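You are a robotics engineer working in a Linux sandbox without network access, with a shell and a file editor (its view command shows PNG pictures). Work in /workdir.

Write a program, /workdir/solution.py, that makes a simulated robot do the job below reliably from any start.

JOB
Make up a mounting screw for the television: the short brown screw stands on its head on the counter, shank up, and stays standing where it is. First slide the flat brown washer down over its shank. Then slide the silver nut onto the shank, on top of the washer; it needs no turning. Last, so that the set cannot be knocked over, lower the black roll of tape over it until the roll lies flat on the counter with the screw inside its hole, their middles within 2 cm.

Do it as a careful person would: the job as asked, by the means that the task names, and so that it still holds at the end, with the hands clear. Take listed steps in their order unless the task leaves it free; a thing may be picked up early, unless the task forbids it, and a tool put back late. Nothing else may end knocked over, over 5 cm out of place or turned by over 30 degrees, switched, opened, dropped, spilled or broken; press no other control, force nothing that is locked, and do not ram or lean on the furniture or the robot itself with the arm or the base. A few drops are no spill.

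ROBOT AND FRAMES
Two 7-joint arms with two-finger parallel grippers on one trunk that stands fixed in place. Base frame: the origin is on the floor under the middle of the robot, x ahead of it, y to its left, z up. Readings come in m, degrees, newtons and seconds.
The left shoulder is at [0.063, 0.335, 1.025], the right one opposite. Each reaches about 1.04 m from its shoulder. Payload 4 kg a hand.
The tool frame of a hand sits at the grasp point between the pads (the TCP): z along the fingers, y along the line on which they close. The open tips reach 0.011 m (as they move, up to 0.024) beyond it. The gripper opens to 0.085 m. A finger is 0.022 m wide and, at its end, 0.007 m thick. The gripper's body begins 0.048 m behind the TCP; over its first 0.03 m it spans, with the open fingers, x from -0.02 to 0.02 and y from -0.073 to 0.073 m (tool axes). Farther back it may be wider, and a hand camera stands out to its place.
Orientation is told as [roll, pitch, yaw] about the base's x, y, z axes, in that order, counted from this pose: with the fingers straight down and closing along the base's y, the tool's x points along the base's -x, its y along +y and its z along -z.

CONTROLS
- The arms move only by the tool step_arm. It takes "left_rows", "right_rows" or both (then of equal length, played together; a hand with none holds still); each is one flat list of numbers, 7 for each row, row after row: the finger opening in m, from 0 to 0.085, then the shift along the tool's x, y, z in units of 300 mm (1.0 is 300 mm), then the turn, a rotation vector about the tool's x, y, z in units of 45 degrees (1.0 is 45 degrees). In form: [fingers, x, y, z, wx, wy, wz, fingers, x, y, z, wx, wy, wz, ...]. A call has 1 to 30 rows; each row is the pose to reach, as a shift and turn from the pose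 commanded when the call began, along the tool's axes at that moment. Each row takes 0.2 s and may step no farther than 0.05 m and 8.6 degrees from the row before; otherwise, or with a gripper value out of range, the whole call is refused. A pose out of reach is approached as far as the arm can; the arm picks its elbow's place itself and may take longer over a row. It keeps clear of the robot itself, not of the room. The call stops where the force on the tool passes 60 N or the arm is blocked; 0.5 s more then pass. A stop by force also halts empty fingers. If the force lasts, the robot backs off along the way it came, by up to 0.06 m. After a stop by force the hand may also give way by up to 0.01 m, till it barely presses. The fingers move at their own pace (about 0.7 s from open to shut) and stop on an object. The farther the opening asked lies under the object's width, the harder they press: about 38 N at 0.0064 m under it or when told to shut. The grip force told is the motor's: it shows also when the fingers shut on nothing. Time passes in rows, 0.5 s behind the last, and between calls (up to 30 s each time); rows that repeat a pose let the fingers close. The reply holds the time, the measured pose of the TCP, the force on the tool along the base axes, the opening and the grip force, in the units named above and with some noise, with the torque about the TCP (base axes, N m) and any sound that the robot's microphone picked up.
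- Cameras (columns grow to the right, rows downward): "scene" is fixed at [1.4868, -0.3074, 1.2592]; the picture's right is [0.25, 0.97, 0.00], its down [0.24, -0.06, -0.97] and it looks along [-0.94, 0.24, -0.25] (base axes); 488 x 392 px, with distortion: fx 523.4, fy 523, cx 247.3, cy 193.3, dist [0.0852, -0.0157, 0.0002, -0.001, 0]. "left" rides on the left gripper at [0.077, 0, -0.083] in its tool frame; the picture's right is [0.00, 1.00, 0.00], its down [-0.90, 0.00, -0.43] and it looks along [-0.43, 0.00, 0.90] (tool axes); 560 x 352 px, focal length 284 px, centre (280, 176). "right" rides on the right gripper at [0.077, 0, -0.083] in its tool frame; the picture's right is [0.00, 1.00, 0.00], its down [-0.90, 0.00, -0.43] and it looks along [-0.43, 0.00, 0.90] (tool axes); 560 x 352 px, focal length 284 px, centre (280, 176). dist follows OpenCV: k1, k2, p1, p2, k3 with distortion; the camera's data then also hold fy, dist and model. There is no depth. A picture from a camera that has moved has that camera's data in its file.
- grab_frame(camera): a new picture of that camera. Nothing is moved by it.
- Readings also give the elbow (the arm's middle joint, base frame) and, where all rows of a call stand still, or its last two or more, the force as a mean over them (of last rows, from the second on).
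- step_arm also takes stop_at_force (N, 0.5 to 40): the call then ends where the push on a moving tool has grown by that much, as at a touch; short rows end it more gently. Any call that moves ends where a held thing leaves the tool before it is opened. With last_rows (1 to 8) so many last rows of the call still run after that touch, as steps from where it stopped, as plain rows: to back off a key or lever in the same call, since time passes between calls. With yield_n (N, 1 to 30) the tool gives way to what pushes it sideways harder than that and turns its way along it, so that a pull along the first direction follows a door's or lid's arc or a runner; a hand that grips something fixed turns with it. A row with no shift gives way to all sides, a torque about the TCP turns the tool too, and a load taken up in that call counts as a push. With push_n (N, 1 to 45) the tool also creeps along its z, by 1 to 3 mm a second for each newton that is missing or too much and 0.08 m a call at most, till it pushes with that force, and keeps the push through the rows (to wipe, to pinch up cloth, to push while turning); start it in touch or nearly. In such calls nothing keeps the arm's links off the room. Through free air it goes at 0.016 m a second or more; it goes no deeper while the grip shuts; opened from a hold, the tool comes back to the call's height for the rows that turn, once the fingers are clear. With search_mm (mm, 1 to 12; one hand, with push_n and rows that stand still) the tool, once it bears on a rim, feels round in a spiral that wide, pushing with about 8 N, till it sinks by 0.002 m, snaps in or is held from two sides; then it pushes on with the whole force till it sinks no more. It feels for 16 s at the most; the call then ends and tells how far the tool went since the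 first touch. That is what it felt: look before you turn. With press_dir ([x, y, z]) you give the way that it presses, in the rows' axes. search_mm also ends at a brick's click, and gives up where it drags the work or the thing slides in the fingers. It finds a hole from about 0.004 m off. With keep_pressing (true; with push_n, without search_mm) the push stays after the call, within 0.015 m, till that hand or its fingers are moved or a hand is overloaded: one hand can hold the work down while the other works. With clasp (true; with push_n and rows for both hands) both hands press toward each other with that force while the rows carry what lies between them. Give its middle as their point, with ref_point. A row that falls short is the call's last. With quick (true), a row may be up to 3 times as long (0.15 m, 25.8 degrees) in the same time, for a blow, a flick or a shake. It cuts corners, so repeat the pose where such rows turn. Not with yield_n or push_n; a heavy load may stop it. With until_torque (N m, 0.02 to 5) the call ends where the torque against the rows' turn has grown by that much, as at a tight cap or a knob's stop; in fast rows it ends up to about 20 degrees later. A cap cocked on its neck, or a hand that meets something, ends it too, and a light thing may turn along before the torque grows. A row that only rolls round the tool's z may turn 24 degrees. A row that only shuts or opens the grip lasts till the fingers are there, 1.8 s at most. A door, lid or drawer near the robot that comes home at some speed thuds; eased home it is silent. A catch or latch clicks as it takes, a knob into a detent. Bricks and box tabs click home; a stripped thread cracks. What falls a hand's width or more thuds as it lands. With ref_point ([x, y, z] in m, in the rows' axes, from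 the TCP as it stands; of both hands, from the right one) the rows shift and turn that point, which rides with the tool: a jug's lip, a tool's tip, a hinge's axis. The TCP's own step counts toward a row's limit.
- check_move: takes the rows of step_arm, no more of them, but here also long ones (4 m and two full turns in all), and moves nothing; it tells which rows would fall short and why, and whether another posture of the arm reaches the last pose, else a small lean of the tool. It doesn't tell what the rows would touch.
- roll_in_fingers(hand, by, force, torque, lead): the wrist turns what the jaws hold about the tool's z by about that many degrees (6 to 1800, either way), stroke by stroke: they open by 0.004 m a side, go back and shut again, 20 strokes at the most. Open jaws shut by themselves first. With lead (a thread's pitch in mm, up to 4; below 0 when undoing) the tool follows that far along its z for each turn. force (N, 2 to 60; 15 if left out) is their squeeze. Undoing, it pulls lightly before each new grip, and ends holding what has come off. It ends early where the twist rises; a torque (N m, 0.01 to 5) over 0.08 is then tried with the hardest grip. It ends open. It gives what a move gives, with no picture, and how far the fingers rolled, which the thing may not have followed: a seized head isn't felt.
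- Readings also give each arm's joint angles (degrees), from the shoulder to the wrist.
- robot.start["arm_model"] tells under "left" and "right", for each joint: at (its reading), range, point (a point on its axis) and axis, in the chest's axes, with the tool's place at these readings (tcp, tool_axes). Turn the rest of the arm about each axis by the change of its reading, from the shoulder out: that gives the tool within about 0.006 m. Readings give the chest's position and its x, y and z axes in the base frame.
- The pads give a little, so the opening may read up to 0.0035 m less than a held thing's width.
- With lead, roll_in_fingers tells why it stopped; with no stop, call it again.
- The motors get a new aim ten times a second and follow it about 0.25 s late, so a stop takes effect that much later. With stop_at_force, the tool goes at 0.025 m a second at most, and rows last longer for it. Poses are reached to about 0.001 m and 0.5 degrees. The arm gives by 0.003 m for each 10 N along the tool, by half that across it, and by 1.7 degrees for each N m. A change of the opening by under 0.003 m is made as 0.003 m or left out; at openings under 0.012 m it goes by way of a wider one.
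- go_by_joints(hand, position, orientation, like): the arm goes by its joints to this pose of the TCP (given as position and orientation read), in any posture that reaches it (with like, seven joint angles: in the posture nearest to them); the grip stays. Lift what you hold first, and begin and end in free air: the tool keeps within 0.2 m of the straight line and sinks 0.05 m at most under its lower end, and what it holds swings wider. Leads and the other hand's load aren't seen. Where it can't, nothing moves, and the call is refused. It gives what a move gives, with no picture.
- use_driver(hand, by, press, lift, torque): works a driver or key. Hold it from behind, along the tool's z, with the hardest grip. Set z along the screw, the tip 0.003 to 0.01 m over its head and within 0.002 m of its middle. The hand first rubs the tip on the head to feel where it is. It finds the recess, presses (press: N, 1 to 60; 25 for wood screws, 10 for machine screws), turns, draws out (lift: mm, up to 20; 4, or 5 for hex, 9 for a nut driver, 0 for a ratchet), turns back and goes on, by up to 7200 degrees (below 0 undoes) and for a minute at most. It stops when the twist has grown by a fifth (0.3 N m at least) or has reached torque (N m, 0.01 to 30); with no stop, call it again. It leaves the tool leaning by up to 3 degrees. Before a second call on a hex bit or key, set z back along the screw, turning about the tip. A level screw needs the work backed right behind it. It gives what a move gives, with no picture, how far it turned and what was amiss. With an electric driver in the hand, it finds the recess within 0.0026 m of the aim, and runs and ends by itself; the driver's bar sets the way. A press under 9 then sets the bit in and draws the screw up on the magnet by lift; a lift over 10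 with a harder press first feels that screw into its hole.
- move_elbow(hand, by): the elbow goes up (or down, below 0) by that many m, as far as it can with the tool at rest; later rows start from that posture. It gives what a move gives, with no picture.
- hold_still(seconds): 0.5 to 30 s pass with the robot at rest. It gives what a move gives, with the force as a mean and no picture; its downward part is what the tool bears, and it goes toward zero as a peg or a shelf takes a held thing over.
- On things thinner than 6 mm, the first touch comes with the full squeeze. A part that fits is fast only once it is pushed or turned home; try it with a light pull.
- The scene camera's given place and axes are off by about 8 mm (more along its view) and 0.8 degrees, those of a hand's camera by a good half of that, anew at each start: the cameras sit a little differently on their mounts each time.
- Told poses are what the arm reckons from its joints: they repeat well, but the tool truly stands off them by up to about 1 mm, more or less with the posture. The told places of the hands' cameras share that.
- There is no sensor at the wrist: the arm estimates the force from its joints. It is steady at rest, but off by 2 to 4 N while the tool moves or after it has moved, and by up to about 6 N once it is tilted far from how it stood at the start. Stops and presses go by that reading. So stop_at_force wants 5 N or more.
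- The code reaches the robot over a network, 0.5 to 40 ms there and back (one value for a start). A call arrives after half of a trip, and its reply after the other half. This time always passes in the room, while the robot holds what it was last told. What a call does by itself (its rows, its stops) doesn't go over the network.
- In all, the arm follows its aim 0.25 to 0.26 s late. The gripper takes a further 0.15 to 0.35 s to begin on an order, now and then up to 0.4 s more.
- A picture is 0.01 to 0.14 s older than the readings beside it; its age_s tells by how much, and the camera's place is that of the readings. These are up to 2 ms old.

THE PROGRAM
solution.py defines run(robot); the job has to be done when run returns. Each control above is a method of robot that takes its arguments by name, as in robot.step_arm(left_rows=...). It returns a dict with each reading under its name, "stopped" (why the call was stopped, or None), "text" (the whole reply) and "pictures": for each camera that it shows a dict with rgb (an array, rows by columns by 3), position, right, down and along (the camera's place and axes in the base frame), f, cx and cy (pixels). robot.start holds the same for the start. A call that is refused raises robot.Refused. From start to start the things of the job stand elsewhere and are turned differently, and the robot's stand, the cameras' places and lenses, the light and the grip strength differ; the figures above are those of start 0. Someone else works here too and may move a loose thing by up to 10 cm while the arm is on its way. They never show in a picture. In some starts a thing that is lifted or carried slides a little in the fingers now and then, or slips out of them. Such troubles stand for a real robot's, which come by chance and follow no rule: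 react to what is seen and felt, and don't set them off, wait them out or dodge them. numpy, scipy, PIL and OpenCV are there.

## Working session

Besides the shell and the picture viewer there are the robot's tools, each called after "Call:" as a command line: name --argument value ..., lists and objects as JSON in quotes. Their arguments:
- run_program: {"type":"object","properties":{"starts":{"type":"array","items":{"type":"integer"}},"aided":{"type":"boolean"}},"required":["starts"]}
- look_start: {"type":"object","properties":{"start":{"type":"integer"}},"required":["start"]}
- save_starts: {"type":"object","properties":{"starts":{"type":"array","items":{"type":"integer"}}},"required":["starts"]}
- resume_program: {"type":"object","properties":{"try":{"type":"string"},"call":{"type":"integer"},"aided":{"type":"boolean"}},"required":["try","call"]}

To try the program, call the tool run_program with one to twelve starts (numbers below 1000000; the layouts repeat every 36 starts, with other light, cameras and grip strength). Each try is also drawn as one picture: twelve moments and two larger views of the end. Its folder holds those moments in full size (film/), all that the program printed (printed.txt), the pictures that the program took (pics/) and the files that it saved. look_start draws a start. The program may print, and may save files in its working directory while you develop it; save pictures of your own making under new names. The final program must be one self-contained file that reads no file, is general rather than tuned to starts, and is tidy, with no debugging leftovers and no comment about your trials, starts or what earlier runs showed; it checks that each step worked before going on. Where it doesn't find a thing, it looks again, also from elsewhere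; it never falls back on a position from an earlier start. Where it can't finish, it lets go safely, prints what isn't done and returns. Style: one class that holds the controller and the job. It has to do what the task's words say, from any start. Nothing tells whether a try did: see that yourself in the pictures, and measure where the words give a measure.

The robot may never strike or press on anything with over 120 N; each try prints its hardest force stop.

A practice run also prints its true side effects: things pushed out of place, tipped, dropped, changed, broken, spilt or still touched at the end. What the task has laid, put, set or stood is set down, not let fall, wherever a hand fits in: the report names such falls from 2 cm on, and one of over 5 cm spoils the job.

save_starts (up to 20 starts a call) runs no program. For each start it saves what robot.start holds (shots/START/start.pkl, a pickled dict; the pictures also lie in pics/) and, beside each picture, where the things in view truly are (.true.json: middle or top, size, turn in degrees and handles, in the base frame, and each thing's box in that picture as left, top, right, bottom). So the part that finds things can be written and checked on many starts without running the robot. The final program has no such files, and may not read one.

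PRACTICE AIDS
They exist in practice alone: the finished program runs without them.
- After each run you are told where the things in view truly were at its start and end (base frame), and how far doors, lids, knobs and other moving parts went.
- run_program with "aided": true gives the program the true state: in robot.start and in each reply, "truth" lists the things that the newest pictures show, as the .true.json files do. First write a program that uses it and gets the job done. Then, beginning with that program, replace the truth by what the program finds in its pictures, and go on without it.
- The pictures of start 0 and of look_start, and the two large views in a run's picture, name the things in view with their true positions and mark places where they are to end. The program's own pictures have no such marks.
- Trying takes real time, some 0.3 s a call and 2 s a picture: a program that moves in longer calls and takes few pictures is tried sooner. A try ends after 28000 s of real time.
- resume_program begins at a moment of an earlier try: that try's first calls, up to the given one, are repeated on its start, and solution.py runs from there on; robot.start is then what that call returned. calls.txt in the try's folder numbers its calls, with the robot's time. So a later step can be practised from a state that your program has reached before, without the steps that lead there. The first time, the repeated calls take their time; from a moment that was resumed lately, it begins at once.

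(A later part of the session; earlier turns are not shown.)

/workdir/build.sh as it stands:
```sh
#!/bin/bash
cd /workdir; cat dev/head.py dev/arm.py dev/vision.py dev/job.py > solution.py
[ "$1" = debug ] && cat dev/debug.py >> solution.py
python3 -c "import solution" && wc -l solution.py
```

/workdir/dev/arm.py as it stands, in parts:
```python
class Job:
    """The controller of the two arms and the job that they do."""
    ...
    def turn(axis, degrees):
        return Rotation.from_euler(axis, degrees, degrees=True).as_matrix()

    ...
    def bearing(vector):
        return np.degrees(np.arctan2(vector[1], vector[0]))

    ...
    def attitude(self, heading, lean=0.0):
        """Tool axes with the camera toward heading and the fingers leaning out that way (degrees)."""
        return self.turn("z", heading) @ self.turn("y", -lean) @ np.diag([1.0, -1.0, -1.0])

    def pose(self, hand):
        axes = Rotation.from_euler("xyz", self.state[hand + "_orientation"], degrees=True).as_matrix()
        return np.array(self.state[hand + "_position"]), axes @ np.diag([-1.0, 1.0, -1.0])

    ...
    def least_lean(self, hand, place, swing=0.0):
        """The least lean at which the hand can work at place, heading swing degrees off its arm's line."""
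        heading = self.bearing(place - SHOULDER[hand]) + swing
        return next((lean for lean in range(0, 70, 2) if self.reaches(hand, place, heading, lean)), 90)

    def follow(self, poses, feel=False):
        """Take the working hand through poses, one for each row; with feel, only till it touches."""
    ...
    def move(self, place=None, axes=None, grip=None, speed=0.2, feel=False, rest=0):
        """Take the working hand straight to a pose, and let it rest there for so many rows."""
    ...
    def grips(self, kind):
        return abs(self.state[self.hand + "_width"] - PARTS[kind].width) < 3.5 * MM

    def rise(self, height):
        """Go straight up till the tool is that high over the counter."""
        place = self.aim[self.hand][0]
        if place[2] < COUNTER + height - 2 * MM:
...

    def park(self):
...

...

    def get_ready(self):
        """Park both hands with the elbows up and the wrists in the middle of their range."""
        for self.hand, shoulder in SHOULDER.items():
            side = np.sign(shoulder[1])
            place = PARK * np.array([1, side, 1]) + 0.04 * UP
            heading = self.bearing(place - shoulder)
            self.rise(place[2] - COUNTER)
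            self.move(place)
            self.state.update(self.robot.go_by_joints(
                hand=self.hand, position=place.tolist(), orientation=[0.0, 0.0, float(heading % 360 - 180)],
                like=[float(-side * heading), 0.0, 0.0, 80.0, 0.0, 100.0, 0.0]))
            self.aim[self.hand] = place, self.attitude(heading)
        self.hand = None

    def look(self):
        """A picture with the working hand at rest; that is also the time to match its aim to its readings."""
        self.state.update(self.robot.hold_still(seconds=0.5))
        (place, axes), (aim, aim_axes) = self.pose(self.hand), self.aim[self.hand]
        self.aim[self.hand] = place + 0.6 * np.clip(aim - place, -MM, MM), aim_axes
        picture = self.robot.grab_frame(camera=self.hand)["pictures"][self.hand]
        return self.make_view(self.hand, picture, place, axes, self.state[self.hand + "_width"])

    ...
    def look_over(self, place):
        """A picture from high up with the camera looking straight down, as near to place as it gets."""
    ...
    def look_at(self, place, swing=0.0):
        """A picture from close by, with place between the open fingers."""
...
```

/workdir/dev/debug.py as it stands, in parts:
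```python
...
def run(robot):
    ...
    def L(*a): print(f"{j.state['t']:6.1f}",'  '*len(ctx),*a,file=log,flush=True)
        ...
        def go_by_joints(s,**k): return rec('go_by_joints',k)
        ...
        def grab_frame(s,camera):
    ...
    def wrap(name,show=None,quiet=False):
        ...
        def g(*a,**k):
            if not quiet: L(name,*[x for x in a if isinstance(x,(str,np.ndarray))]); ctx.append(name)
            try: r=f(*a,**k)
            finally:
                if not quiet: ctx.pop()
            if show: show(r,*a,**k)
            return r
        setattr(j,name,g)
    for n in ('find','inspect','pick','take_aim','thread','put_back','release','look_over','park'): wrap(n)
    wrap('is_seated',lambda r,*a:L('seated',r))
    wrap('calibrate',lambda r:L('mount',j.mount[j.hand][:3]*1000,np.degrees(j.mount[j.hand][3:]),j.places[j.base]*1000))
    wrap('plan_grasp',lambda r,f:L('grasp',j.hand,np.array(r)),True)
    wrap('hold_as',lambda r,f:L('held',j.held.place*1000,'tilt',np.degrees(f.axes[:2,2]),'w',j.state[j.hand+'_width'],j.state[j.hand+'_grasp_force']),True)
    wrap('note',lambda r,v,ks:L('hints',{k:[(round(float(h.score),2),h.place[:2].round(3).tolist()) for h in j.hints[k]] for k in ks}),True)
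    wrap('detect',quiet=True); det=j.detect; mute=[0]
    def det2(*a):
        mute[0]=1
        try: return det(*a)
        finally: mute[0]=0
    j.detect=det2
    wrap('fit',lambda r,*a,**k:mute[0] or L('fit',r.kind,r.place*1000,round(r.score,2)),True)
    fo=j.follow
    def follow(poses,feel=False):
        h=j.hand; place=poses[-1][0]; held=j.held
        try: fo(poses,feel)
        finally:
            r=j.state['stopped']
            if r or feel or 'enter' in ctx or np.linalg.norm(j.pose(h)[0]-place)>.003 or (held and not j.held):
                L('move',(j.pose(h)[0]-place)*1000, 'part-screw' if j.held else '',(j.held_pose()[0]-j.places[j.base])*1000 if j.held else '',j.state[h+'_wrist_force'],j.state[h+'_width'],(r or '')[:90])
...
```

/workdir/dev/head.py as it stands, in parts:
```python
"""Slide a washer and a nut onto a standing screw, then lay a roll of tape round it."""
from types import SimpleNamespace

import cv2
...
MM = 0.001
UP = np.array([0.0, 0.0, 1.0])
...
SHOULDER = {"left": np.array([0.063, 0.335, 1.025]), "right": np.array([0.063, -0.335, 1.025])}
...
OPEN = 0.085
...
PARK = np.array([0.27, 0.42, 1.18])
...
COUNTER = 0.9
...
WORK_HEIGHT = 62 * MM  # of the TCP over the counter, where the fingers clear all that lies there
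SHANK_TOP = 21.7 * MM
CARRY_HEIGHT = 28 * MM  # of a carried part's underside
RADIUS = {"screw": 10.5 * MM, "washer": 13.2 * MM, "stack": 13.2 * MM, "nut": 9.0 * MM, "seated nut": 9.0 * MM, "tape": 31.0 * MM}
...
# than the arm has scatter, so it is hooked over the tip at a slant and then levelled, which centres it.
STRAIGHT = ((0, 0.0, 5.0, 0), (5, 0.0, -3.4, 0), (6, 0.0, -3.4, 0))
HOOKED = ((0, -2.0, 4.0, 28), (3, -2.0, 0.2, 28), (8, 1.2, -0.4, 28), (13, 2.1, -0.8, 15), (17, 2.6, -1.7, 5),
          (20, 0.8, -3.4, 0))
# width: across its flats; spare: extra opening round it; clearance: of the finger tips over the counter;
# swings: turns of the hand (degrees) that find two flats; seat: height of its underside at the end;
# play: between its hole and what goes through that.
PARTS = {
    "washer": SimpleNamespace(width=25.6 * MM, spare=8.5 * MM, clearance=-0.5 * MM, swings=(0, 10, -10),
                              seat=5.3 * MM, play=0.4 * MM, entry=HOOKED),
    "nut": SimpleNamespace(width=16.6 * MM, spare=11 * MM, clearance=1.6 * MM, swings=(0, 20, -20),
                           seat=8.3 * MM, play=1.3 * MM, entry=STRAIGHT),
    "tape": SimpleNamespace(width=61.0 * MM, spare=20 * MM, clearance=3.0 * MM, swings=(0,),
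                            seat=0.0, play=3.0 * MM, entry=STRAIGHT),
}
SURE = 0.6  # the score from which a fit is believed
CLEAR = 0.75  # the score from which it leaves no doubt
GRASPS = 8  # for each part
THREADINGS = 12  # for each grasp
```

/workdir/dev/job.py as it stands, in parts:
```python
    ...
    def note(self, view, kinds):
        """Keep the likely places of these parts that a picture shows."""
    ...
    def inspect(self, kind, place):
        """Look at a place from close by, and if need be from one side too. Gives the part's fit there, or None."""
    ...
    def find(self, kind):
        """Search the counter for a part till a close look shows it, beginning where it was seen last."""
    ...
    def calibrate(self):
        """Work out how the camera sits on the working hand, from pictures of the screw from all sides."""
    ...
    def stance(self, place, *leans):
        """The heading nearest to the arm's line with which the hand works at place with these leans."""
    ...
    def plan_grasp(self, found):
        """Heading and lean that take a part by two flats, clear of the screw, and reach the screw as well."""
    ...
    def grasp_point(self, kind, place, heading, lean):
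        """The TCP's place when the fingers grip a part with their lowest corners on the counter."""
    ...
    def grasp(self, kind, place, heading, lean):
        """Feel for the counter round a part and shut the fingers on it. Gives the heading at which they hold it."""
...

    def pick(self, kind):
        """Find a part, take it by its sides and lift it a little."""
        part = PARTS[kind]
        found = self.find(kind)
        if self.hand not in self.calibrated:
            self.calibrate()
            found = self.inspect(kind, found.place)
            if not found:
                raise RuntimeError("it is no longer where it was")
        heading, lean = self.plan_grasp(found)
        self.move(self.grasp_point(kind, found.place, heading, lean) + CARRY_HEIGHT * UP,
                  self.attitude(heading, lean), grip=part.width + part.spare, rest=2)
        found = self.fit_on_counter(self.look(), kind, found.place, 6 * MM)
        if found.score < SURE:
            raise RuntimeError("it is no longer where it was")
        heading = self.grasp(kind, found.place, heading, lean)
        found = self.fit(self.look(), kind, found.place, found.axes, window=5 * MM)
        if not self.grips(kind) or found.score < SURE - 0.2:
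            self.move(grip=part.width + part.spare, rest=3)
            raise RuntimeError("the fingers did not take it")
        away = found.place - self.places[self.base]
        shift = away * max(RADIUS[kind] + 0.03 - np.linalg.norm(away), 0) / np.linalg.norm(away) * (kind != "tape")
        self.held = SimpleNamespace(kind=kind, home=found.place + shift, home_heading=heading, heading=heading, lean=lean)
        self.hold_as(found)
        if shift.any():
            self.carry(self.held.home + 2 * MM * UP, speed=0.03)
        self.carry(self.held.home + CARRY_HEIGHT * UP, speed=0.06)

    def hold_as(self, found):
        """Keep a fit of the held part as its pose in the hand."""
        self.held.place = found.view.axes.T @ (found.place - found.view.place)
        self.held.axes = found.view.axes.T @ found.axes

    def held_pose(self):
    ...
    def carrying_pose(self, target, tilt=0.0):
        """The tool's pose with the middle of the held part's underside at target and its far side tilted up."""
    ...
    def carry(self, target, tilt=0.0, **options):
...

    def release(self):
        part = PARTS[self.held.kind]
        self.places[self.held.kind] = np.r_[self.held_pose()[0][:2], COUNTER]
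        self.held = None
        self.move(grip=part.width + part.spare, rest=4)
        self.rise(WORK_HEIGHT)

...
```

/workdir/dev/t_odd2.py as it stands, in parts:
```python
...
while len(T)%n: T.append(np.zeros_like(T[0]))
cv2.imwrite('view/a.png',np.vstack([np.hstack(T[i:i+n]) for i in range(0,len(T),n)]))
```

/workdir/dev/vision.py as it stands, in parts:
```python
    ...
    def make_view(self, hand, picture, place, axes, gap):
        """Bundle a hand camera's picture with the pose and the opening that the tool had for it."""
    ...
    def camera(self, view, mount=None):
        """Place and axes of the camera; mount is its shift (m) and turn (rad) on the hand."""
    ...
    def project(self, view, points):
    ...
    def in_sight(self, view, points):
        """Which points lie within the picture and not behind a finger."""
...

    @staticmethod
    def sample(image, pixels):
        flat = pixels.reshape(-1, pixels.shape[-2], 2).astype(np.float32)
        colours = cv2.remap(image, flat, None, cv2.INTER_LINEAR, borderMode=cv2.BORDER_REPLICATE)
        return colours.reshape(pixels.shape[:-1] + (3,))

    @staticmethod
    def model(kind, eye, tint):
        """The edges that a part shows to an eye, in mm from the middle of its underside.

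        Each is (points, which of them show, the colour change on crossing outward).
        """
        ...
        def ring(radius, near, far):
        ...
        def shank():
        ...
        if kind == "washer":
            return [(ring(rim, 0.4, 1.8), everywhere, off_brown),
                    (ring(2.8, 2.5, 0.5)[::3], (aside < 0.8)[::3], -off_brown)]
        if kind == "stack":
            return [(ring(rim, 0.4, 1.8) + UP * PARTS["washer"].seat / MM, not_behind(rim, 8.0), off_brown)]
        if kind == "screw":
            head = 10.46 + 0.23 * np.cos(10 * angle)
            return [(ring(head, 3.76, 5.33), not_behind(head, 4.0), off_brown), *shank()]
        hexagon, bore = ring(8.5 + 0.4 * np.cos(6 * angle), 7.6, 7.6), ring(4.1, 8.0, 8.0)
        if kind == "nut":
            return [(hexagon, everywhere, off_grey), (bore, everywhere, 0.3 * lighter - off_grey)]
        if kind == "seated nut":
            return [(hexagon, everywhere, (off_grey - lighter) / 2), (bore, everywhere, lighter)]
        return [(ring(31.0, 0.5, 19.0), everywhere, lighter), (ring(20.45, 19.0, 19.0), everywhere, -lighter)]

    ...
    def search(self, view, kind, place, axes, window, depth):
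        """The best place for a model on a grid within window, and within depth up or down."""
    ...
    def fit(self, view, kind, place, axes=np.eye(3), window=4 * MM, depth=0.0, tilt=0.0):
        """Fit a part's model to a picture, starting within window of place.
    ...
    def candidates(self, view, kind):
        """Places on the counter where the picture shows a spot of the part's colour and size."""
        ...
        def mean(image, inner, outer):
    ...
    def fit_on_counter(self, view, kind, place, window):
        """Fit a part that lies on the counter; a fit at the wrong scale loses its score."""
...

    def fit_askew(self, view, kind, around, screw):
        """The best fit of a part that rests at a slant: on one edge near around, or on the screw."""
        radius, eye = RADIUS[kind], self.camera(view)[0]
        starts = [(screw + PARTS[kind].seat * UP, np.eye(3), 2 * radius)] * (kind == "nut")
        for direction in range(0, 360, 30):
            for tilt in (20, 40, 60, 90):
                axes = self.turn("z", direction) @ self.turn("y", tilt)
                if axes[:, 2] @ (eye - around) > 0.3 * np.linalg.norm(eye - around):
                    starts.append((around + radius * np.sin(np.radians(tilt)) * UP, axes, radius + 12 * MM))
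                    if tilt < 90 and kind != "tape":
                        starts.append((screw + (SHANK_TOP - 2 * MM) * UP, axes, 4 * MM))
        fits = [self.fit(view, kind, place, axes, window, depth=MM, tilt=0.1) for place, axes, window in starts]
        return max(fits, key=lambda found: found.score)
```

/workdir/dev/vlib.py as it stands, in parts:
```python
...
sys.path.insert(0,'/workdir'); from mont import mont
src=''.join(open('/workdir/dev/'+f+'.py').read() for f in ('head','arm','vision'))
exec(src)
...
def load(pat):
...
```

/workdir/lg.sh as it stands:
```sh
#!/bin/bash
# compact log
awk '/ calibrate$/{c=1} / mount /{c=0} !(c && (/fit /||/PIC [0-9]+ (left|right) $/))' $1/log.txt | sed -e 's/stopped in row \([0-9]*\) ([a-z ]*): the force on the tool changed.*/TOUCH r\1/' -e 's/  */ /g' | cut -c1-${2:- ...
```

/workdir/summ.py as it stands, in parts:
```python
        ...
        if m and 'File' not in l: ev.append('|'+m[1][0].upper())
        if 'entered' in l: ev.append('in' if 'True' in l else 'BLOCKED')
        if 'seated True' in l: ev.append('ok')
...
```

```bash
cd /workdir; cp -r dev dev_backup_1; python3 - <<'E'
import re
def sub(f,a,b):
    s=open(f).read(); assert s.count(a)==1,(f,a,s.count(a)); open(f,'w').write(s.replace(a,b))
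H,A,V,J='dev/head.py','dev/arm.py','dev/vision.py','dev/job.py'
# ---- head
sub(H,'from types import SimpleNamespace\n','from contextlib import suppress\nfrom types import SimpleNamespace\n')
sub(H,'''STRAIGHT = ((0, 0.0, 5.0, 0), (5, 0.0, -3.4, 0), (6, 0.0, -3.4, 0))
''','''STRAIGHT = ((0, 0.0, 5.0, 0), (5, 0.0, -3.4, 0), (6, 0.0, -3.4, 0))
FROM_ABOVE = ((0, 0.0, 11.0, 0), (5, 0.0, -3.4, 0), (6, 0.0, -3.4, 0))
''')
s=open(H).read()
i,j=s.index('# width: across'),s.index('SURE =')
s=s[:i]+'''# width: across its flats; spare: extra opening round it; clearance: of the finger tips over the counter;
# swings: turns of the hand (degrees) that find two flats; seat: height of its underside at the end;
# play: between its hole and what goes through that; seated: the model that shows it there.
PARTS = {
    "washer": SimpleNamespace(width=25.6 * MM, height=2.5 * MM, spare=8.5 * MM, clearance=-0.5 * MM,
                              swings=(0, 10, -10), seat=5.3 * MM, play=0.4 * MM, entry=HOOKED, seated="stack"),
    "nut": SimpleNamespace(width=16.6 * MM, height=8.0 * MM, spare=11 * MM, clearance=1.6 * MM,
                           swings=(0, 20, -20), seat=8.3 * MM, play=1.3 * MM, entry=STRAIGHT, seated="topped"),
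    "tape": SimpleNamespace(width=61.0 * MM, height=19.0 * MM, spare=20 * MM, clearance=3.0 * MM,
                            swings=(0,), seat=0.0, play=7.0 * MM, entry=FROM_ABOVE, seated="tape"),
}
'''+s[j:]
s=s.replace('"seated nut"','"topped"').replace('GRASPS = 8','GRASPS = 10').replace('THREADINGS = 12','THREADINGS = 6')
open(H,'w').write(s)
# ---- arm
s=open(A).read()
i,j=s.index('    def get_ready'),s.index('    def look(self)')
s=s[:i]+'''    def get_ready(self):
        """Park both hands with the elbows up and the wrists in the middle of their range."""
        for self.hand, shoulder in SHOULDER.items():
            side = np.sign(shoulder[1])
            place = PARK * np.array([1, side, 1]) + 0.04 * UP
            heading = self.bearing(place - shoulder)
            self.rise(place[2] - COUNTER)
            self.move(place)
            for _ in range(4):
                with suppress(self.robot.Refused):
                    self.state.update(self.robot.go_by_joints(
                        hand=self.hand, position=place.tolist(), orientation=[0.0, 0.0, float(heading % 360 - 180)],
                        like=[float(-side * heading), 0.0, 0.0, 80.0, 0.0, 100.0, 0.0]))
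                    self.aim[self.hand] = place, self.attitude(heading)
                    break
                unwind = np.clip(self.state[self.hand + "_joint angles"][-1], -60, 60)
                self.move(place - 0.04 * UP, self.turn("z", unwind) @ self.aim[self.hand][1])
        self.hand = None

'''+s[j:]
s+='''
    def look_round(self, place):
        """Pictures of a place from three sides, each taken only when it is asked for."""
        yield self.look_at(place)
        front = self.aim[self.hand]
        for swing in (120, -120):
            view = self.look_at(place, swing)
            self.move(*front)
            yield view
'''
open(A,'w').write(s)
# ---- vision
s=open(V).read()
s=s[:s.index('    def fit_askew')]+'''    def fit_askew(self, view, kind, around):
        """The best fit of a part that may rest at a slant: on one edge near around, or on the screw."""
        part, radius, screw = PARTS[kind], RADIUS[kind], self.places[self.base]
        sight = self.camera(view)[0] - around
        starts = [(around, np.eye(3), radius + 20 * MM), (screw + part.seat * UP, np.eye(3), 15 * MM)]
        for direction in range(0, 360, 30):
            for tilt in (18, 38, 60, 90):
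                axes = self.turn("z", direction) @ self.turn("y", tilt)
                if axes[:, 2] @ sight > 0.3 * np.linalg.norm(sight):
                    starts.append((around + radius * np.sin(np.radians(tilt)) * UP, axes, radius + 12 * MM))
                    if tilt < 90 and kind != "tape":
                        starts.append((screw + (SHANK_TOP - 2 * MM) * UP, axes, 4 * MM))
        fits = [self.fit(view, kind, place, axes, window, depth=MM, tilt=0.1) for place, axes, window in starts]
        for found in fits:
            found.middle = found.place + found.axes[:, 2] * part.height / 2
            in_the_screw = self.apart(found.middle, screw) < 7 * MM and found.middle[2] < COUNTER + 16 * MM
            found.score *= not in_the_screw
        return max(fits, key=lambda found: found.score)

    def free_spot(self, view, kind):
        """The place beside the screw, and not toward the counter's edge, where a picture shows the barest counter."""
        disc = np.mgrid[-12:13, -12:13, 0:1].reshape(3, -1).T / 12
        disc = disc[np.linalg.norm(disc, axis=1) <= 1] * (RADIUS[kind] + 12 * MM)

        def clutter(spot):
            shade = np.log(self.sample(view.image, self.project(view, spot + disc)) + 20)
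            return shade.std(0).mean() + 0.3 * (1 - self.in_sight(view, spot + disc).mean())

        away = [self.turn("z", direction) @ [RADIUS[kind] + 34 * MM, 0, 0] for direction in range(-90, 91, 30)]
        return min(self.places[self.base] + away, key=clutter)
'''
s=s.replace('''        hexagon, bore = ring(8.5 + 0.4 * np.cos(6 * angle), 7.6, 7.6), ring(4.1, 8.0, 8.0)''','''        hexagon, bore = ring(8.5 + 0.4 * np.cos(6 * angle), 7.6, 7.6), ring(4.1, 8.0, 8.0)
        on_washer = UP * PARTS["nut"].seat / MM''')
s=s.replace('''        if kind == "seated nut":
            return [(hexagon, everywhere, (off_grey - lighter) / 2), (bore, everywhere, lighter)]''','''        if kind == "topped":
            return [(hexagon + on_washer, everywhere, (off_grey - lighter) / 2),
                    (bore + on_washer, everywhere, lighter)]''')
open(V,'w').write(s)
sub(A,'''    @staticmethod
    def tip(opening):''','''    @staticmethod
    def apart(one, other):
        """The distance between two places, seen from above."""
        return np.linalg.norm((one - other)[:2])

    @staticmethod
    def slant(axes):
        return np.degrees(np.arccos(np.clip(axes[2, 2], -1, 1)))

    @staticmethod
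    def tip(opening):''')
# ---- job
s=open(J).read()
i,j=s.index('    def pick(self'),s.index('    def hold_as')
s=s[:i]+'''    def pick(self, found):
        """Take a part that lies flat by its sides and lift it a little."""
        kind, part = found.kind, PARTS[found.kind]
        heading, lean = self.plan_grasp(found)
        self.move(self.grasp_point(kind, found.place, heading, lean) + CARRY_HEIGHT * UP,
                  self.attitude(heading, lean), grip=part.width + part.spare, rest=2)
        found = self.fit_on_counter(self.look(), kind, found.place, 6 * MM)
        if found.score < SURE:
            raise RuntimeError("it is no longer where it was")
        heading = self.grasp(kind, found.place, heading, lean)
        found = self.fit(self.look(), kind, found.place, found.axes, window=5 * MM)
        if not self.grips(kind) or found.score < SURE - 0.2:
            raise RuntimeError("the fingers did not take it")
        # What lies close to the screw is drawn away first, lest its edge catch under the head.
        away = found.place - self.places[self.base]
        shift = away * max((RADIUS[kind] + RADIUS[self.base] + 8 * MM) / np.linalg.norm(away) - 1, 0)
        self.held = SimpleNamespace(kind=kind, home=found.place + shift, home_heading=heading, heading=heading,
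                                    lean=lean)
        self.hold_as(found)
        if shift.any():
            self.carry(self.held.home + MM * UP, speed=0.02)
        self.carry(self.held.home + CARRY_HEIGHT * UP, speed=0.06)

'''+s[j:]
i=s.index('    def release(self')
s=s[:i]+'''    def release(self, kind):
        """Open the fingers a little and draw them up and away."""
        if self.held:
            self.places[kind] = np.r_[self.held_pose()[0][:2], COUNTER]
            self.held = None
        self.move(grip=max(PARTS[kind].width + PARTS[kind].spare, self.grip[self.hand]), rest=4)
        self.rise(WORK_HEIGHT)

    def put_back(self, kind):
        """Set the part down where it was taken from, if it is still held, and get the fingers clear."""
        with suppress(RuntimeError):
            if self.held:
                self.carry(np.r_[self.held_pose()[0][:2], COUNTER + CARRY_HEIGHT + 8 * MM], speed=0.03)
                self.held.heading = self.held.home_heading
                self.carry(self.held.home + (CARRY_HEIGHT + 8 * MM) * UP)
                self.carry(self.held.home - 6 * MM * UP, speed=0.012, feel=True)
        self.release(kind)

    def lay_flat(self, kind, around):
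        """Look for a fallen part near around; if it rests at a slant or on the screw, lay it on the bare counter.

        Tells whether it was seen.
        """
        part, screw = PARTS[kind], self.places[self.base]
        fits = (self.fit_askew(view, kind, around) for view in self.look_round(around))
        found = next((found for found in fits if found.score > SURE), None)
        if not found:
            return False
        tilt, gap = self.slant(found.axes), self.apart(found.middle, screw) - RADIUS[kind] - RADIUS[self.base]
        spot = self.places[kind] = np.r_[found.middle[:2], COUNTER]
        if tilt < 10 and gap > -3 * MM:
            return True
        if gap < 15 * MM:
            spot = self.places[kind] = self.free_spot(self.look_at(screw), kind)
        # The fingers take it at the two ends of its level diameter.
        downhill = self.bearing(found.axes[:, 2] if tilt > 10 else found.middle - screw)
        line, lean = self.bearing(around - SHOULDER[self.hand]), min(self.least_lean(self.hand, around), 60)
        axes = self.attitude(line, lean) @ self.turn("z", 90 - (downhill - line + 90) % 180)
        point = found.middle + self.turn("z", downhill) @ [4 * MM, 0, -3 * MM] - axes[:, 2] * self.tip(part.width)
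        self.move(np.r_[point[:2], COUNTER + WORK_HEIGHT + RADIUS[kind]], axes, grip=part.width + part.spare)
        self.move(point, speed=0.025, feel=True)
        self.move(grip=part.width - 8 * MM, rest=4)
        if abs(self.state[self.hand + "_width"] - part.width) < 5 * MM:
            height = COUNTER + CARRY_HEIGHT + self.tip(part.width) + RADIUS[kind] * np.sin(np.radians(tilt))
            self.move(np.r_[point[:2], height], speed=0.03)
            axes = self.attitude(line, max(lean, 35 * (tilt > 55)))
            point = spot - axes[:, 2] * self.tip(part.width)
            self.move(np.r_[point[:2], height], axes, speed=0.1)
            self.move(point, speed=0.025, feel=True)
        self.release(kind)
        return True

    def measure_held(self, view):
        """Measure anew how the part sits in the fingers."""
        kind = self.held.kind
        found = self.fit(view, kind, *self.held_pose(), window=5 * MM, depth=4 * MM * (kind == "tape"), tilt=0.1)
        if found.score < SURE - 0.2 or self.slant(found.axes) > 12:
            raise RuntimeError("it has shifted in the fingers")
        self.hold_as(found)

    def take_aim(self):
        """Hold the part just short of the screw and measure both in one picture. Gives the screw's place."""
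        held, screw = self.held, self.places[self.base]
        entry = PARTS[held.kind].entry
        held.heading = self.stance(screw, *(held.lean + tilt for *_, tilt in entry))
        short = [-RADIUS[held.kind] - 16 * MM, 0, SHANK_TOP + (entry[0][2] + 2) * MM]
        self.carry(screw + self.turn("z", held.heading) @ short)
        view = self.look()
        self.measure_held(view)
        found = self.fit_on_counter(view, self.base, screw, 6 * MM)
        if found.score < SURE:
            self.put_back(held.kind)
            self.find(self.base)
            raise RuntimeError("the screw is no longer where it was")
        self.places[self.base] = found.place
        return found.place

    def enter(self, tip, entry):
        """Lead the held part's hole onto the tip of the shank. Tells whether it went on."""
        ahead = self.turn("z", self.held.heading)[:, 0]
        rows, *columns = np.transpose(entry)
        path = zip(*(np.interp(np.arange(rows[-1] + 1), rows, column) for column in columns))
        poses = [self.carrying_pose(tip + (x * ahead + z * UP) * MM, tilt) for x, z, tilt in path]
        self.move(*poses[0], speed=0.03, rest=1)
        self.follow(poses[1:])
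        return self.held_pose()[0][2] < tip[2] - 2 * MM

    def thread(self):
        """Lower the held part over the screw till it rests on its seat, and let go of it there."""
        kind, part = self.held.kind, PARTS[self.held.kind]
        for attempt in range(THREADINGS):
            screw = self.take_aim()
            # Later attempts spiral out round the measured place.
            spread = min(0.8 * part.play, 1.5 * MM) * np.sqrt(max(attempt - 1, 0))
            entered = self.enter(screw + self.turn("z", 137.5 * attempt) @ [spread, 0, SHANK_TOP], part.entry)
            over = np.r_[self.held_pose()[0][:2], COUNTER]
            if entered:
                for _ in range(2):
                    self.carry(over + (part.seat - 4 * MM) * UP, speed=0.008, feel=True)
                    if self.held_pose()[0][2] < COUNTER + part.seat + 2.5 * MM:
                        self.release(kind)
                        return
            self.carry(over + (SHANK_TOP + (part.entry[0][2] + 2) * MM) * UP, speed=0.02)
        raise RuntimeError("it does not go over the shank")

    def is_seated(self, kind):
        """Whether a picture, from one side or another, shows the part level at its place round the screw."""
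        part, screw = PARTS[kind], self.places[self.base]
        for view in self.look_round(screw):
            found = self.fit(view, part.seated, screw, window=part.play + 3 * MM, tilt=0.1 * (kind == "tape"))
            if found.score > SURE and self.slant(found.axes) < 4 and self.apart(found.place, screw) < part.play + 3 * MM:
                return True
        return False

    # ------------------------------------------------------------------ the job

    def locate(self, kind):
        """Find a part with a calibrated camera; one that fell and is not seen lying flat may stand on edge."""
        last = self.places.get(kind)
        try:
            found = self.find(kind)
        except LookupError:
            if last is None:
                raise
            spots = [self.places[self.base], *self.candidates(self.look_over(last), kind)]
            if not any(self.lay_flat(kind, spot) for spot in spots):
                raise
            found = self.find(kind)
        if self.hand not in self.calibrated:
            self.calibrate()
            found = self.inspect(kind, found.place)
        if not found:
            raise RuntimeError("it is no longer where it was")
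        return found

    def fit_part(self, kind):
        """Bring one part onto the screw, starting over after any mishap."""
        for _ in range(GRASPS):
            try:
                found = self.locate(kind)
                if self.apart(found.place, self.places[self.base]) > RADIUS[kind] + RADIUS[self.base] - 3 * MM:
                    self.pick(found)
                    self.thread()
            except RuntimeError as trouble:
                print(f"{kind}: {trouble}")
                self.put_back(kind)
            screw = self.places[self.base]
            if self.apart(self.places[kind], screw) < RADIUS[kind] + 25 * MM:
                if self.is_seated(kind):
                    return
                self.lay_flat(kind, screw)
        raise LookupError(f"no way was found to bring the {kind} onto the screw")

    def work(self):
        """Do the whole job, and say what is left of it if it cannot be finished."""
        to_do = list(PARTS)
        try:
            for hand in SHOULDER:
                view = self.make_view(hand, self.robot.start["pictures"][hand], *self.pose(hand), OPEN)
                self.note(view, ["screw", *PARTS])
            self.get_ready()
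            self.find("screw")
            while to_do:
                self.fit_part(to_do[0])
                if to_do.pop(0) == "washer":
                    self.base = "stack"
                    self.places["stack"] = self.places["washer"]
            if self.is_seated("nut"):
                print("Done: washer and nut are on the screw, and the tape lies round it.")
            else:
                print("Not confirmed: the nut is not seen on the screw inside the tape.")
        except (LookupError, self.robot.Refused) as trouble:
            print(f"Not done: {', '.join(to_do)} not in place; {trouble}")
        if self.hand:
            with suppress(self.robot.Refused):
                if self.held:
                    self.put_back(self.held.kind)
                self.park()


def run(robot):
    Job(robot).work()
'''
open(J,'w').write(s)
s=open('dev/debug.py').read()
s=s.replace("('find','inspect','pick','take_aim',","('find','locate','lay_flat','inspect','pick','take_aim',")
s=s.replace("    wrap('fit',lambda","""    fa=j.fit_askew
    def fa2(*a):
        mute[0]=1
        try: r=fa(*a)
        finally: mute[0]=0
        L('askew',round(r.score,2),(r.middle-j.places[j.base])*1000,'tilt',round(j.slant(r.axes)),'dir',round(j.bearing(r.axes[:,2]))); return r
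    j.fit_askew=fa2
    wrap('fit',lambda""")
open('dev/debug.py','w').write(s)
s=open('summ.py').read()
s=s.replace("m=re.search(r'pick (\\w+)',l)","m=re.search(r'locate (\\w+)',l)").replace("        if 'entered'","        if ' lay_flat' in l and 'File' not in l: ev.append('LAYFLAT')\n        if 'entered'")
open('summ.py','w').write(s)
E
cat > dev/exp7.py <<'E'

# practice only: let parts go over the screw, and leave the recovery to the program
_enter=Job.enter
def enter(self,tip,entry):
    kind=self.held.kind; n=self.__dict__.setdefault('drops',{}); n[kind]=n.get(kind,0)+1
    if n[kind]>DROPS.get(kind,0): return _enter(self,tip,entry)
    rng=self.__dict__.setdefault('rng',np.random.default_rng(int(tip[0]*1e6)))
    part=PARTS[kind]; ahead=self.turn('z',self.held.heading)[:,0]; x,z,tilt=entry[0][1:]
    u=rng.uniform(.25,1.25 if kind=='washer' else 1.0); start=-RADIUS[kind]/MM-16; v=min(u,1)
    self.carry(tip+ahead*(start+(x-start)*v)*MM+(z+2-2*v)*MM*UP,tilt*v,speed=.03)
    if u>1: self.carry(tip+ahead*(-2+rng.uniform(0,2.5))*MM+rng.uniform(0,2)*MM*UP,tilt,speed=.02)
    self.release(kind)
    self.look_at(self.places[self.base]); T={t['name'].split()[-1]:t for t in self.robot.grab_frame(camera=self.hand)['truth']}
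    t=T.get(kind); print('DROP',kind,round(u,2),'->',t and ((np.array(t['centre'])-self.places[self.base])*1000).round(),t and t['tilt'],'screw tilt',T.get('screw',{}).get('tilt'))
    raise RuntimeError('dropped')
Job.enter=enter
E
./build.sh debug; cat dev/exp7.py >> solution.py; echo "DROPS={'washer':3,'nut':3,'tape':2}" >> solution.py; python3 -c "import solution"
```

```text
933 solution.py
```

Call:
run_program --starts '[10,0,1,3,7,11]' --aided true

```text
start 10: the program ran to its end; ended at 498 s after 310 calls; force stops 0; side effects: none; picture: runs/021_start10/film.png
truly, at the start (base frame, m): tube washer middle [0.459, 0.238, 0.901], turned 168.0 degrees; tube screw middle [0.432, 0.156, 0.911], turned -90.0 degrees; nut middle [0.436, -0.147, 0.904], turned 93.0 degrees; insulating tape middle [0.726, -0.098, 0.909], turned 10.0 degrees; counter front strip top [0.46, 0.025, 0.9], turned -90.0 degrees
truly, at the end (base frame, m): tube washer middle [0.457, 0.115, 0.913], turned 66.0 degrees; tube screw middle [0.432, 0.156, 0.911], turned -90.0 degrees; nut middle [0.436, -0.147, 0.904], turned 93.0 degrees; insulating tape middle [0.726, -0.098, 0.909], turned 10.0 degrees; counter front strip top [0.46, 0.025, 0.9], turned -90.0 degrees
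DROP washer 0.45 -> [-15.   8.   6.] 20 screw tilt 0
washer: dropped
washer: it slipped out of the fingers
DROP washer 0.62 -> [-8.  3. 12.] 64 screw tilt 0
washer: dropped
Not done: washer, nut, tape not in place; the washer is nowhere to be seen

start 0: the program ran to its end; ended at 526 s after 351 calls; force stops 0; side effects: nut tipped; picture: runs/021_start0/film.png
truly, at the start (base frame, m): tube washer middle [0.606, 0.117, 0.901], turned 55.0 degrees; tube screw middle [0.501, 0.189, 0.911], turned -90.0 degrees; nut middle [0.489, 0.061, 0.904], turned 131.0 degrees; insulating tape middle [0.743, -0.255, 0.909], turned -43.0 degrees; counter front strip top [0.56, 0.075, 0.9], turned -90.0 degrees
truly, at the end (base frame, m): tube washer middle [0.501, 0.189, 0.908], turned -103.0 degrees; tube screw middle [0.501, 0.189, 0.911], turned -91.0 degrees; nut middle [0.461, 0.193, 0.908], turned -23.0 degrees; insulating tape middle [0.743, -0.255, 0.909], turned -43.0 degrees; counter front strip top [0.56, 0.075, 0.9], turned -90.0 degrees; enamel mug middle [0.52, -0.555, 0.94], turned -180.0 degrees
washer: it slipped out of the fingers
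DROP washer 0.81 -> [-32.  12.   1.] 0 screw tilt 0
washer: dropped
DROP washer 0.82 -> [-39.   9.   1.] 180 screw tilt 0
washer: dropped
DROP washer 1.25 -> [-1.  1.  8.] 180 screw tilt 0
washer: dropped
DROP nut 0.78 -> [-40.   4.   8.] 90 screw tilt 0
nut: dropped
Not done: nut, tape not in place; the nut is nowhere to be seen

start 1: the program ran to its end; ended at 565 s after 441 calls; force stops 0; side effects: none; picture: runs/021_start1/film.png
truly, at the start (base frame, m): tube washer middle [0.457, -0.006, 0.901], turned 59.0 degrees; tube screw middle [0.451, 0.166, 0.911], turned -90.0 degrees; nut middle [0.596, 0.047, 0.904], turned 19.0 degrees; insulating tape middle [0.651, -0.06, 0.909], turned 27.0 degrees; counter front strip top [0.51, 0.025, 0.9], turned -90.0 degrees
truly, at the end (base frame, m): tube washer middle [0.453, 0.166, 0.908], turned 88.0 degrees; tube screw middle [0.453, 0.165, 0.911], turned -90.0 degrees; nut middle [0.453, 0.167, 0.913], turned -142.0 degrees; insulating tape middle [0.451, 0.17, 0.909], turned 58.0 degrees; counter front strip top [0.51, 0.025, 0.9], turned -90.0 degrees
DROP washer 0.78 -> [-34.  20.   1.] 180 screw tilt 0
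washer: dropped
DROP washer 0.26 -> [-20.   9.   5.] 165 screw tilt 0
washer: dropped
DROP washer 0.33 -> [-18.  11.   5.] 164 screw tilt 0
washer: dropped
DROP nut 0.29 -> [-20.  23.   4.] 180 screw tilt 0
nut: dropped
DROP nut 0.48 -> [-34.   3.   4.] 0 screw tilt 0
nut: dropped
DROP nut 0.95 -> [-31.   7.   4.] 0 screw tilt 0
nut: dropped
DROP tape 0.77 -> [-2.  5.  9.] 0 screw tilt 0
tape: dropped
Done: washer and nut are on the screw, and the tape lies round it.

start 3: the program ran to its end; ended at 458 s after 296 calls; force stops 0; side effects: none; picture: runs/021_start3/film.png
truly, at the start (base frame, m): tube washer middle [0.475, 0.081, 0.901], turned -25.0 degrees; tube screw middle [0.523, -0.134, 0.911], turned -90.0 degrees; nut middle [0.584, -0.184, 0.904], turned -19.0 degrees; insulating tape middle [0.744, -0.365, 0.909], turned -94.0 degrees; counter front strip top [0.51, -0.025, 0.9], turned -90.0 degrees; cross-head screwdriver middle [0.876, 0.23, 0.913], turned 16.0 degrees; flat screwdriver middle [0.827, 0.337, 0.912], turned 32.0 degrees; black rag middle [0.904, 0.053, 0.91], its own corners [[0.748, 0.068, 0.903], [0.897, -0.096, 0.903], [1.063, 0.06, 0.901], [0.903, 0.104, 0.908]], 60% lying open; lid middle [0.59, -0.655, 1.11], turned -90.0 degrees
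truly, at the end (base frame, m): tube screw middle [0.522, -0.136, 0.911], turned -90.0 degrees; nut middle [0.584, -0.184, 0.904], turned -19.0 degrees; insulating tape middle [0.744, -0.365, 0.909], turned -94.0 degrees; counter front strip top [0.51, -0.025, 0.9], turned -90.0 degrees; enamel mug middle [0.47, -0.655, 0.94], turned 180.0 degrees; lid middle [0.59, -0.655, 1.11], turned -90.0 degrees; water bottle middle [0.59, -0.655, 1.006], turned -90.0 degrees
DROP washer 0.94 -> [-9. -5. 12.] 64 screw tilt 0
washer: dropped
DROP washer 0.84 -> [-25. -12.   1.] 0 screw tilt 0
washer: dropped
DROP washer 0.59 -> [-7. -6. 12.] 63 screw tilt 0
washer: dropped
Not done: washer, nut, tape not in place; the washer is nowhere to be seen

start 7: the program ran to its end; ended at 526 s after 354 calls; force stops 0; side effects: none; picture: runs/021_start7/film.png
truly, at the start (base frame, m): tube washer middle [0.409, -0.074, 0.901], turned -69.0 degrees; tube screw middle [0.505, -0.042, 0.911], turned -90.0 degrees; nut middle [0.598, -0.124, 0.904], turned 146.0 degrees; insulating tape middle [0.823, -0.313, 0.909], turned 34.0 degrees; counter front strip top [0.51, -0.025, 0.9], turned -90.0 degrees
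truly, at the end (base frame, m): tube washer middle [0.543, -0.055, 0.913], turned -136.0 degrees; tube screw middle [0.506, -0.041, 0.911], turned -89.0 degrees; nut middle [0.598, -0.124, 0.904], turned 146.0 degrees; insulating tape middle [0.823, -0.313, 0.909], turned 34.0 degrees; counter front strip top [0.51, -0.025, 0.9], turned -90.0 degrees; enamel mug middle [0.47, -0.655, 0.94], turned 180.0 degrees; lid middle [0.59, -0.655, 1.11], turned -90.0 degrees; water bottle middle [0.59, -0.655, 1.006], turned -90.0 degrees
washer: it is no longer where it was
DROP washer 0.45 -> [-15. -14.   5.] 16 screw tilt 0
washer: dropped
DROP washer 0.78 -> [-34. -23.   1.] 180 screw tilt 0
washer: dropped
DROP washer 0.55 -> [-6. -9. 12.] 122 screw tilt 0
washer: dropped
Not done: washer, nut, tape not in place; the washer is nowhere to be seen

start 11: the program ran to its end; ended at 789 s after 555 calls; force stops 0; side effects: nut tipped; picture: runs/021_start11/film.png
truly, at the start (base frame, m): tube washer middle [0.525, 0.219, 0.901], turned -110.0 degrees; tube screw middle [0.453, -0.04, 0.911], turned -90.0 degrees; nut middle [0.477, -0.28, 0.904], turned -44.0 degrees; insulating tape middle [0.752, -0.176, 0.909], turned -125.0 degrees; counter front strip top [0.51, -0.025, 0.9], turned -90.0 degrees
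truly, at the end (base frame, m): tube washer middle [0.454, -0.039, 0.908], turned -130.0 degrees; tube screw middle [0.454, -0.04, 0.911], turned -90.0 degrees; nut middle [0.416, -0.065, 0.908], turned 49.0 degrees; insulating tape middle [0.752, -0.176, 0.909], turned -125.0 degrees; counter front strip top [0.51, -0.025, 0.9], turned -90.0 degrees; enamel mug middle [0.47, -0.655, 0.94], turned 180.0 degrees; lid middle [0.59, -0.655, 1.11], turned -90.0 degrees; water bottle middle [0.59, -0.655, 1.006], turned -90.0 degrees
DROP washer 1.13 -> [-22.  11.   1.] 180 screw tilt 0
washer: dropped
DROP washer 0.74 -> [-27.  26.   1.] 0 screw tilt 0
washer: dropped
DROP washer 1.21 -> [-0.  0. 22.] 36 screw tilt 0
washer: dropped
DROP nut 0.57 -> [-22. -17.   4.] 0 screw tilt 0
nut: dropped
DROP nut 0.63 -> [-53. -51.   4.] 180 screw tilt 0
nut: dropped
DROP nut 0.59 -> [-39. -26.   8.] 90 screw tilt 0
nut: dropped
Not done: nut, tape not in place; the nut is nowhere to be seen
```

```bash
cd /workdir; for s in 10 7; do ./lg.sh runs/021_start$s 180 | grep -n "" | sed -n '/DROP washer 0.\(62\|55\)/,$p' | grep -v hints | head -60; echo; done
```

```text
138: 235.4 *** DROP washer 0.62 -> [-8. 3. 12.] 64 screw tilt 0
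139: 235.4 *** washer: dropped
140: 235.4 put_back washer
141: 235.4 release washer
142: 237.1 is_seated washer
143: 238.8 PIC 38 left 
144: 238.8 fit stack [434.46 157.96 900. ] 0.32
145: 243.4 PIC 39 left 
146: 247.0 fit stack [429.13 156.54 900. ] 0.46
147: 251.6 PIC 40 left 
148: 255.2 fit stack [429.15 157.49 900. ] 0.51
149: 255.2 seated False
150: 255.2 lay_flat washer [0.43 0.16 0.9 ]
151: 256.9 PIC 41 left 
152: 256.9 askew 0.45 [ 4.21 -1.91 20.29] tilt 60 dir 36
153: 263.4 PIC 42 left 
154: 266.9 askew 0.73 [-7.25 3.68 11.75] tilt 64 dir 159
155: 270.4 PIC 43 left 
156: 274.0 move [-0.28 0.09 -0.85] [-0.1, 0.9, 1.5] 0.0344 
157: 281.7 move [-0.5 0.6 7.01] [-0.9, 0.4, 1.2] 0.0257 TOUCH r9
158: 281.7 release washer
159: 284.9 locate washer
160: 284.9 find washer
161: 284.9 look_over [0.46 0.11 0.9 ]
162: 287.6 PIC 44 left {'washer': ([0.457, 0.115, 0.913], 90)}
164: 287.6 look_over [0.47 0.2 0.9 ]
165: 290.2 PIC 45 left 
167: 290.2 look_over [0.55 0. 0.9 ]
168: 293.8 PIC 46 left 
170: 293.8 look_over [ 0.4 -0.08 0.9 ]
171: 293.8 park
172: 301.3 PIC 47 right 
174: 301.3 look_over [0.68 0.18 0.9 ]
175: 301.3 park
176: 309.1 PIC 48 left 
178: 309.1 look_over [0.4 0.36 0.9 ]
179: 312.8 PIC 49 left 
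181: 312.8 look_over [0.6 0.33 0.9 ]
182: 315.9 PIC 50 left 
184: 315.9 look_over [ 0.47 -0.22 0.9 ]
185: 315.9 park
186: 322.6 PIC 51 right 
188: 322.6 look_over [ 0.78 -0.03 0.9 ]
189: 326.9 PIC 52 right 
191: 326.9 look_over [ 0.68 -0.22 0.9 ]
192: 330.4 PIC 53 right 
194: 330.4 look_over [ 0.42 -0.36 0.9 ]
195: 334.1 PIC 54 right 
197: 334.1 look_over [ 0.62 -0.36 0.9 ]
198: 337.8 PIC 55 right 
200: 337.8 look_over [ 0.85 -0.2 0.9 ]
201: 342.2 PIC 56 right 
203: 342.2 look_over [0.46 0.11 0.9 ]
204: 342.2 park
205: 350.7 PIC 57 left 
206: 350.7 lay_flat washer [0.43 0.16 0.9 ]
207: 354.0 PIC 58 left 
208: 354.0 askew 0.43 [ 8.81 -2.39 11.97] tilt 63 dir -62
209: 360.8 PIC 59 left 
210: 364.3 askew 0.39 [-2.68 -3.22 20.31] tilt 61 dir -86

161: 222.2 *** DROP washer 0.55 -> [-6. -9. 12.] 122 screw tilt 0
162: 222.2 *** washer: dropped
163: 222.2 put_back washer
164: 222.2 release washer
165: 223.8 is_seated washer
166: 225.5 PIC 42 right 
167: 225.5 fit stack [509.37 -43.92 900. ] 0.48
168: 230.1 PIC 43 right 
169: 233.7 fit stack [502.87 -42.06 900. ] 0.46
170: 238.6 PIC 44 right 
171: 242.2 fit stack [504.55 -43.77 900. ] 0.38
172: 242.2 seated False
173: 242.2 lay_flat washer [ 0.51 -0.04 0.9 ]
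174: 243.9 PIC 45 right 
175: 243.9 askew 0.53 [ 4.31 0.49 20.75] tilt 37 dir 162
176: 250.1 PIC 46 right 
177: 253.6 askew 0.79 [-7.09 -9.4 12.1 ] tilt 58 dir -141
178: 256.8 PIC 47 right 
179: 260.4 move [-0.25 -0.22 -0.2 ] [0.6, 0.5, 1.4] 0.0344 
180: 268.0 move [-0.93 0.49 7.61] [0.7, -1.6, 2.4] 0.0256 TOUCH r9
181: 268.0 release washer
182: 271.0 locate washer
183: 271.0 find washer
184: 271.0 look_over [ 0.55 -0.07 0.9 ]
185: 273.7 PIC 48 right {'washer': ([0.548, -0.063, 0.913], 90)}
187: 273.7 look_over [0.55 0. 0.9 ]
188: 276.4 PIC 49 right 
190: 276.4 look_over [ 0.4 -0.08 0.9 ]
191: 279.8 PIC 50 right 
193: 279.8 look_over [ 0.47 -0.22 0.9 ]
194: 282.8 PIC 51 right 
196: 282.8 look_over [ 0.68 -0.22 0.9 ]
197: 286.2 PIC 52 right 
199: 286.2 look_over [ 0.78 -0.03 0.9 ]
200: 289.8 PIC 53 right 
202: 289.8 look_over [0.47 0.2 0.9 ]
203: 289.8 park
204: 298.2 PIC 54 left 
206: 298.2 look_over [0.68 0.18 0.9 ]
207: 301.8 PIC 55 left 
209: 301.8 look_over [ 0.62 -0.36 0.9 ]
210: 301.8 park
211: 309.2 PIC 56 right 
213: 309.2 look_over [ 0.42 -0.36 0.9 ]
214: 312.1 PIC 57 right 
216: 312.1 look_over [ 0.85 -0.2 0.9 ]
217: 316.6 PIC 58 right 
219: 316.6 look_over [0.6 0.33 0.9 ]
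220: 316.6 park
221: 324.3 PIC 59 left 
223: 324.3 look_over [0.4 0.36 0.9 ]
224: 327.3 PIC 60 left 
226: 327.3 look_over [ 0.55 -0.07 0.9 ]
227: 331.9 PIC 61 left 
228: 331.9 lay_flat washer [ 0.51 -0.04 0.9 ]
229: 334.5 PIC 62 left 
230: 334.5 askew 0.39 [ 5.19 -5.73 9.12] tilt 37 dir 57
231: 341.1 PIC 63 left 
232: 344.7 askew 0.45 [-11.13 5.91 11.89] tilt 65 dir -179
233: 351.8 PIC 64 left 
```

```bash
cd /workdir; cat > dev/t_flip.py <<'E'
import sys; sys.path.insert(0,'/workdir/dev')
from vlib import *
v=V(); T=[]
def crop(f,c,txt,r=24,s=5):
    v.mount[f['hand']]=f['mount']; w=v.view(f); u,vv=v.project(w,np.array(c))
    M=np.array([[s,0,-(u-r)*s],[0,s,-(vv-r)*s]],float)
    im=cv2.warpAffine(cv2.cvtColor(f['rgb'],cv2.COLOR_RGB2BGR),M,(2*r*s,2*r*s),flags=cv2.INTER_CUBIC)
    cv2.putText(im,txt,(3,14),0,.45,(0,255,255)); return im
for pat in ('runs/021_start1','runs/021_start11'):
    fr=[f for f in load(pat) if 'nut' in f['T'] and f['tag']=='pick' and f['width']>.02 and np.linalg.norm(f['p'][:2]-f['T']['nut']['centre'][:2])<.02]
    for f in fr[:4]: T.append(crop(f,f['T']['nut']['centre'],f"{f['id']} tilt {f['T']['nut']['tilt']}"))
while len(T)%6: T.append(np.zeros_like(T[0]))
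for pat,n in (('runs/021_start0','nut'),('runs/021_start11','nut'),('runs/021_start10','tube washer'),('runs/021_start7','tube washer')):
    fr=[f for f in load(pat) if n in f['T'] and f['T'][n]['tilt']==90]
    for f in fr[:3]+fr[-3:]: T.append(crop(f,f['T'][n]['centre'],f"{f['id']} {f['tag'][-14:]}",r=40,s=3))
n=6
while len(T)%n: T.append(np.zeros_like(T[0]))
cv2.imwrite('view/a.png',np.vstack([np.hstack(T[i:i+n]) for i in range(0,len(T),n)]))
E
python3 dev/t_flip.py
```

```text
(no output)
```

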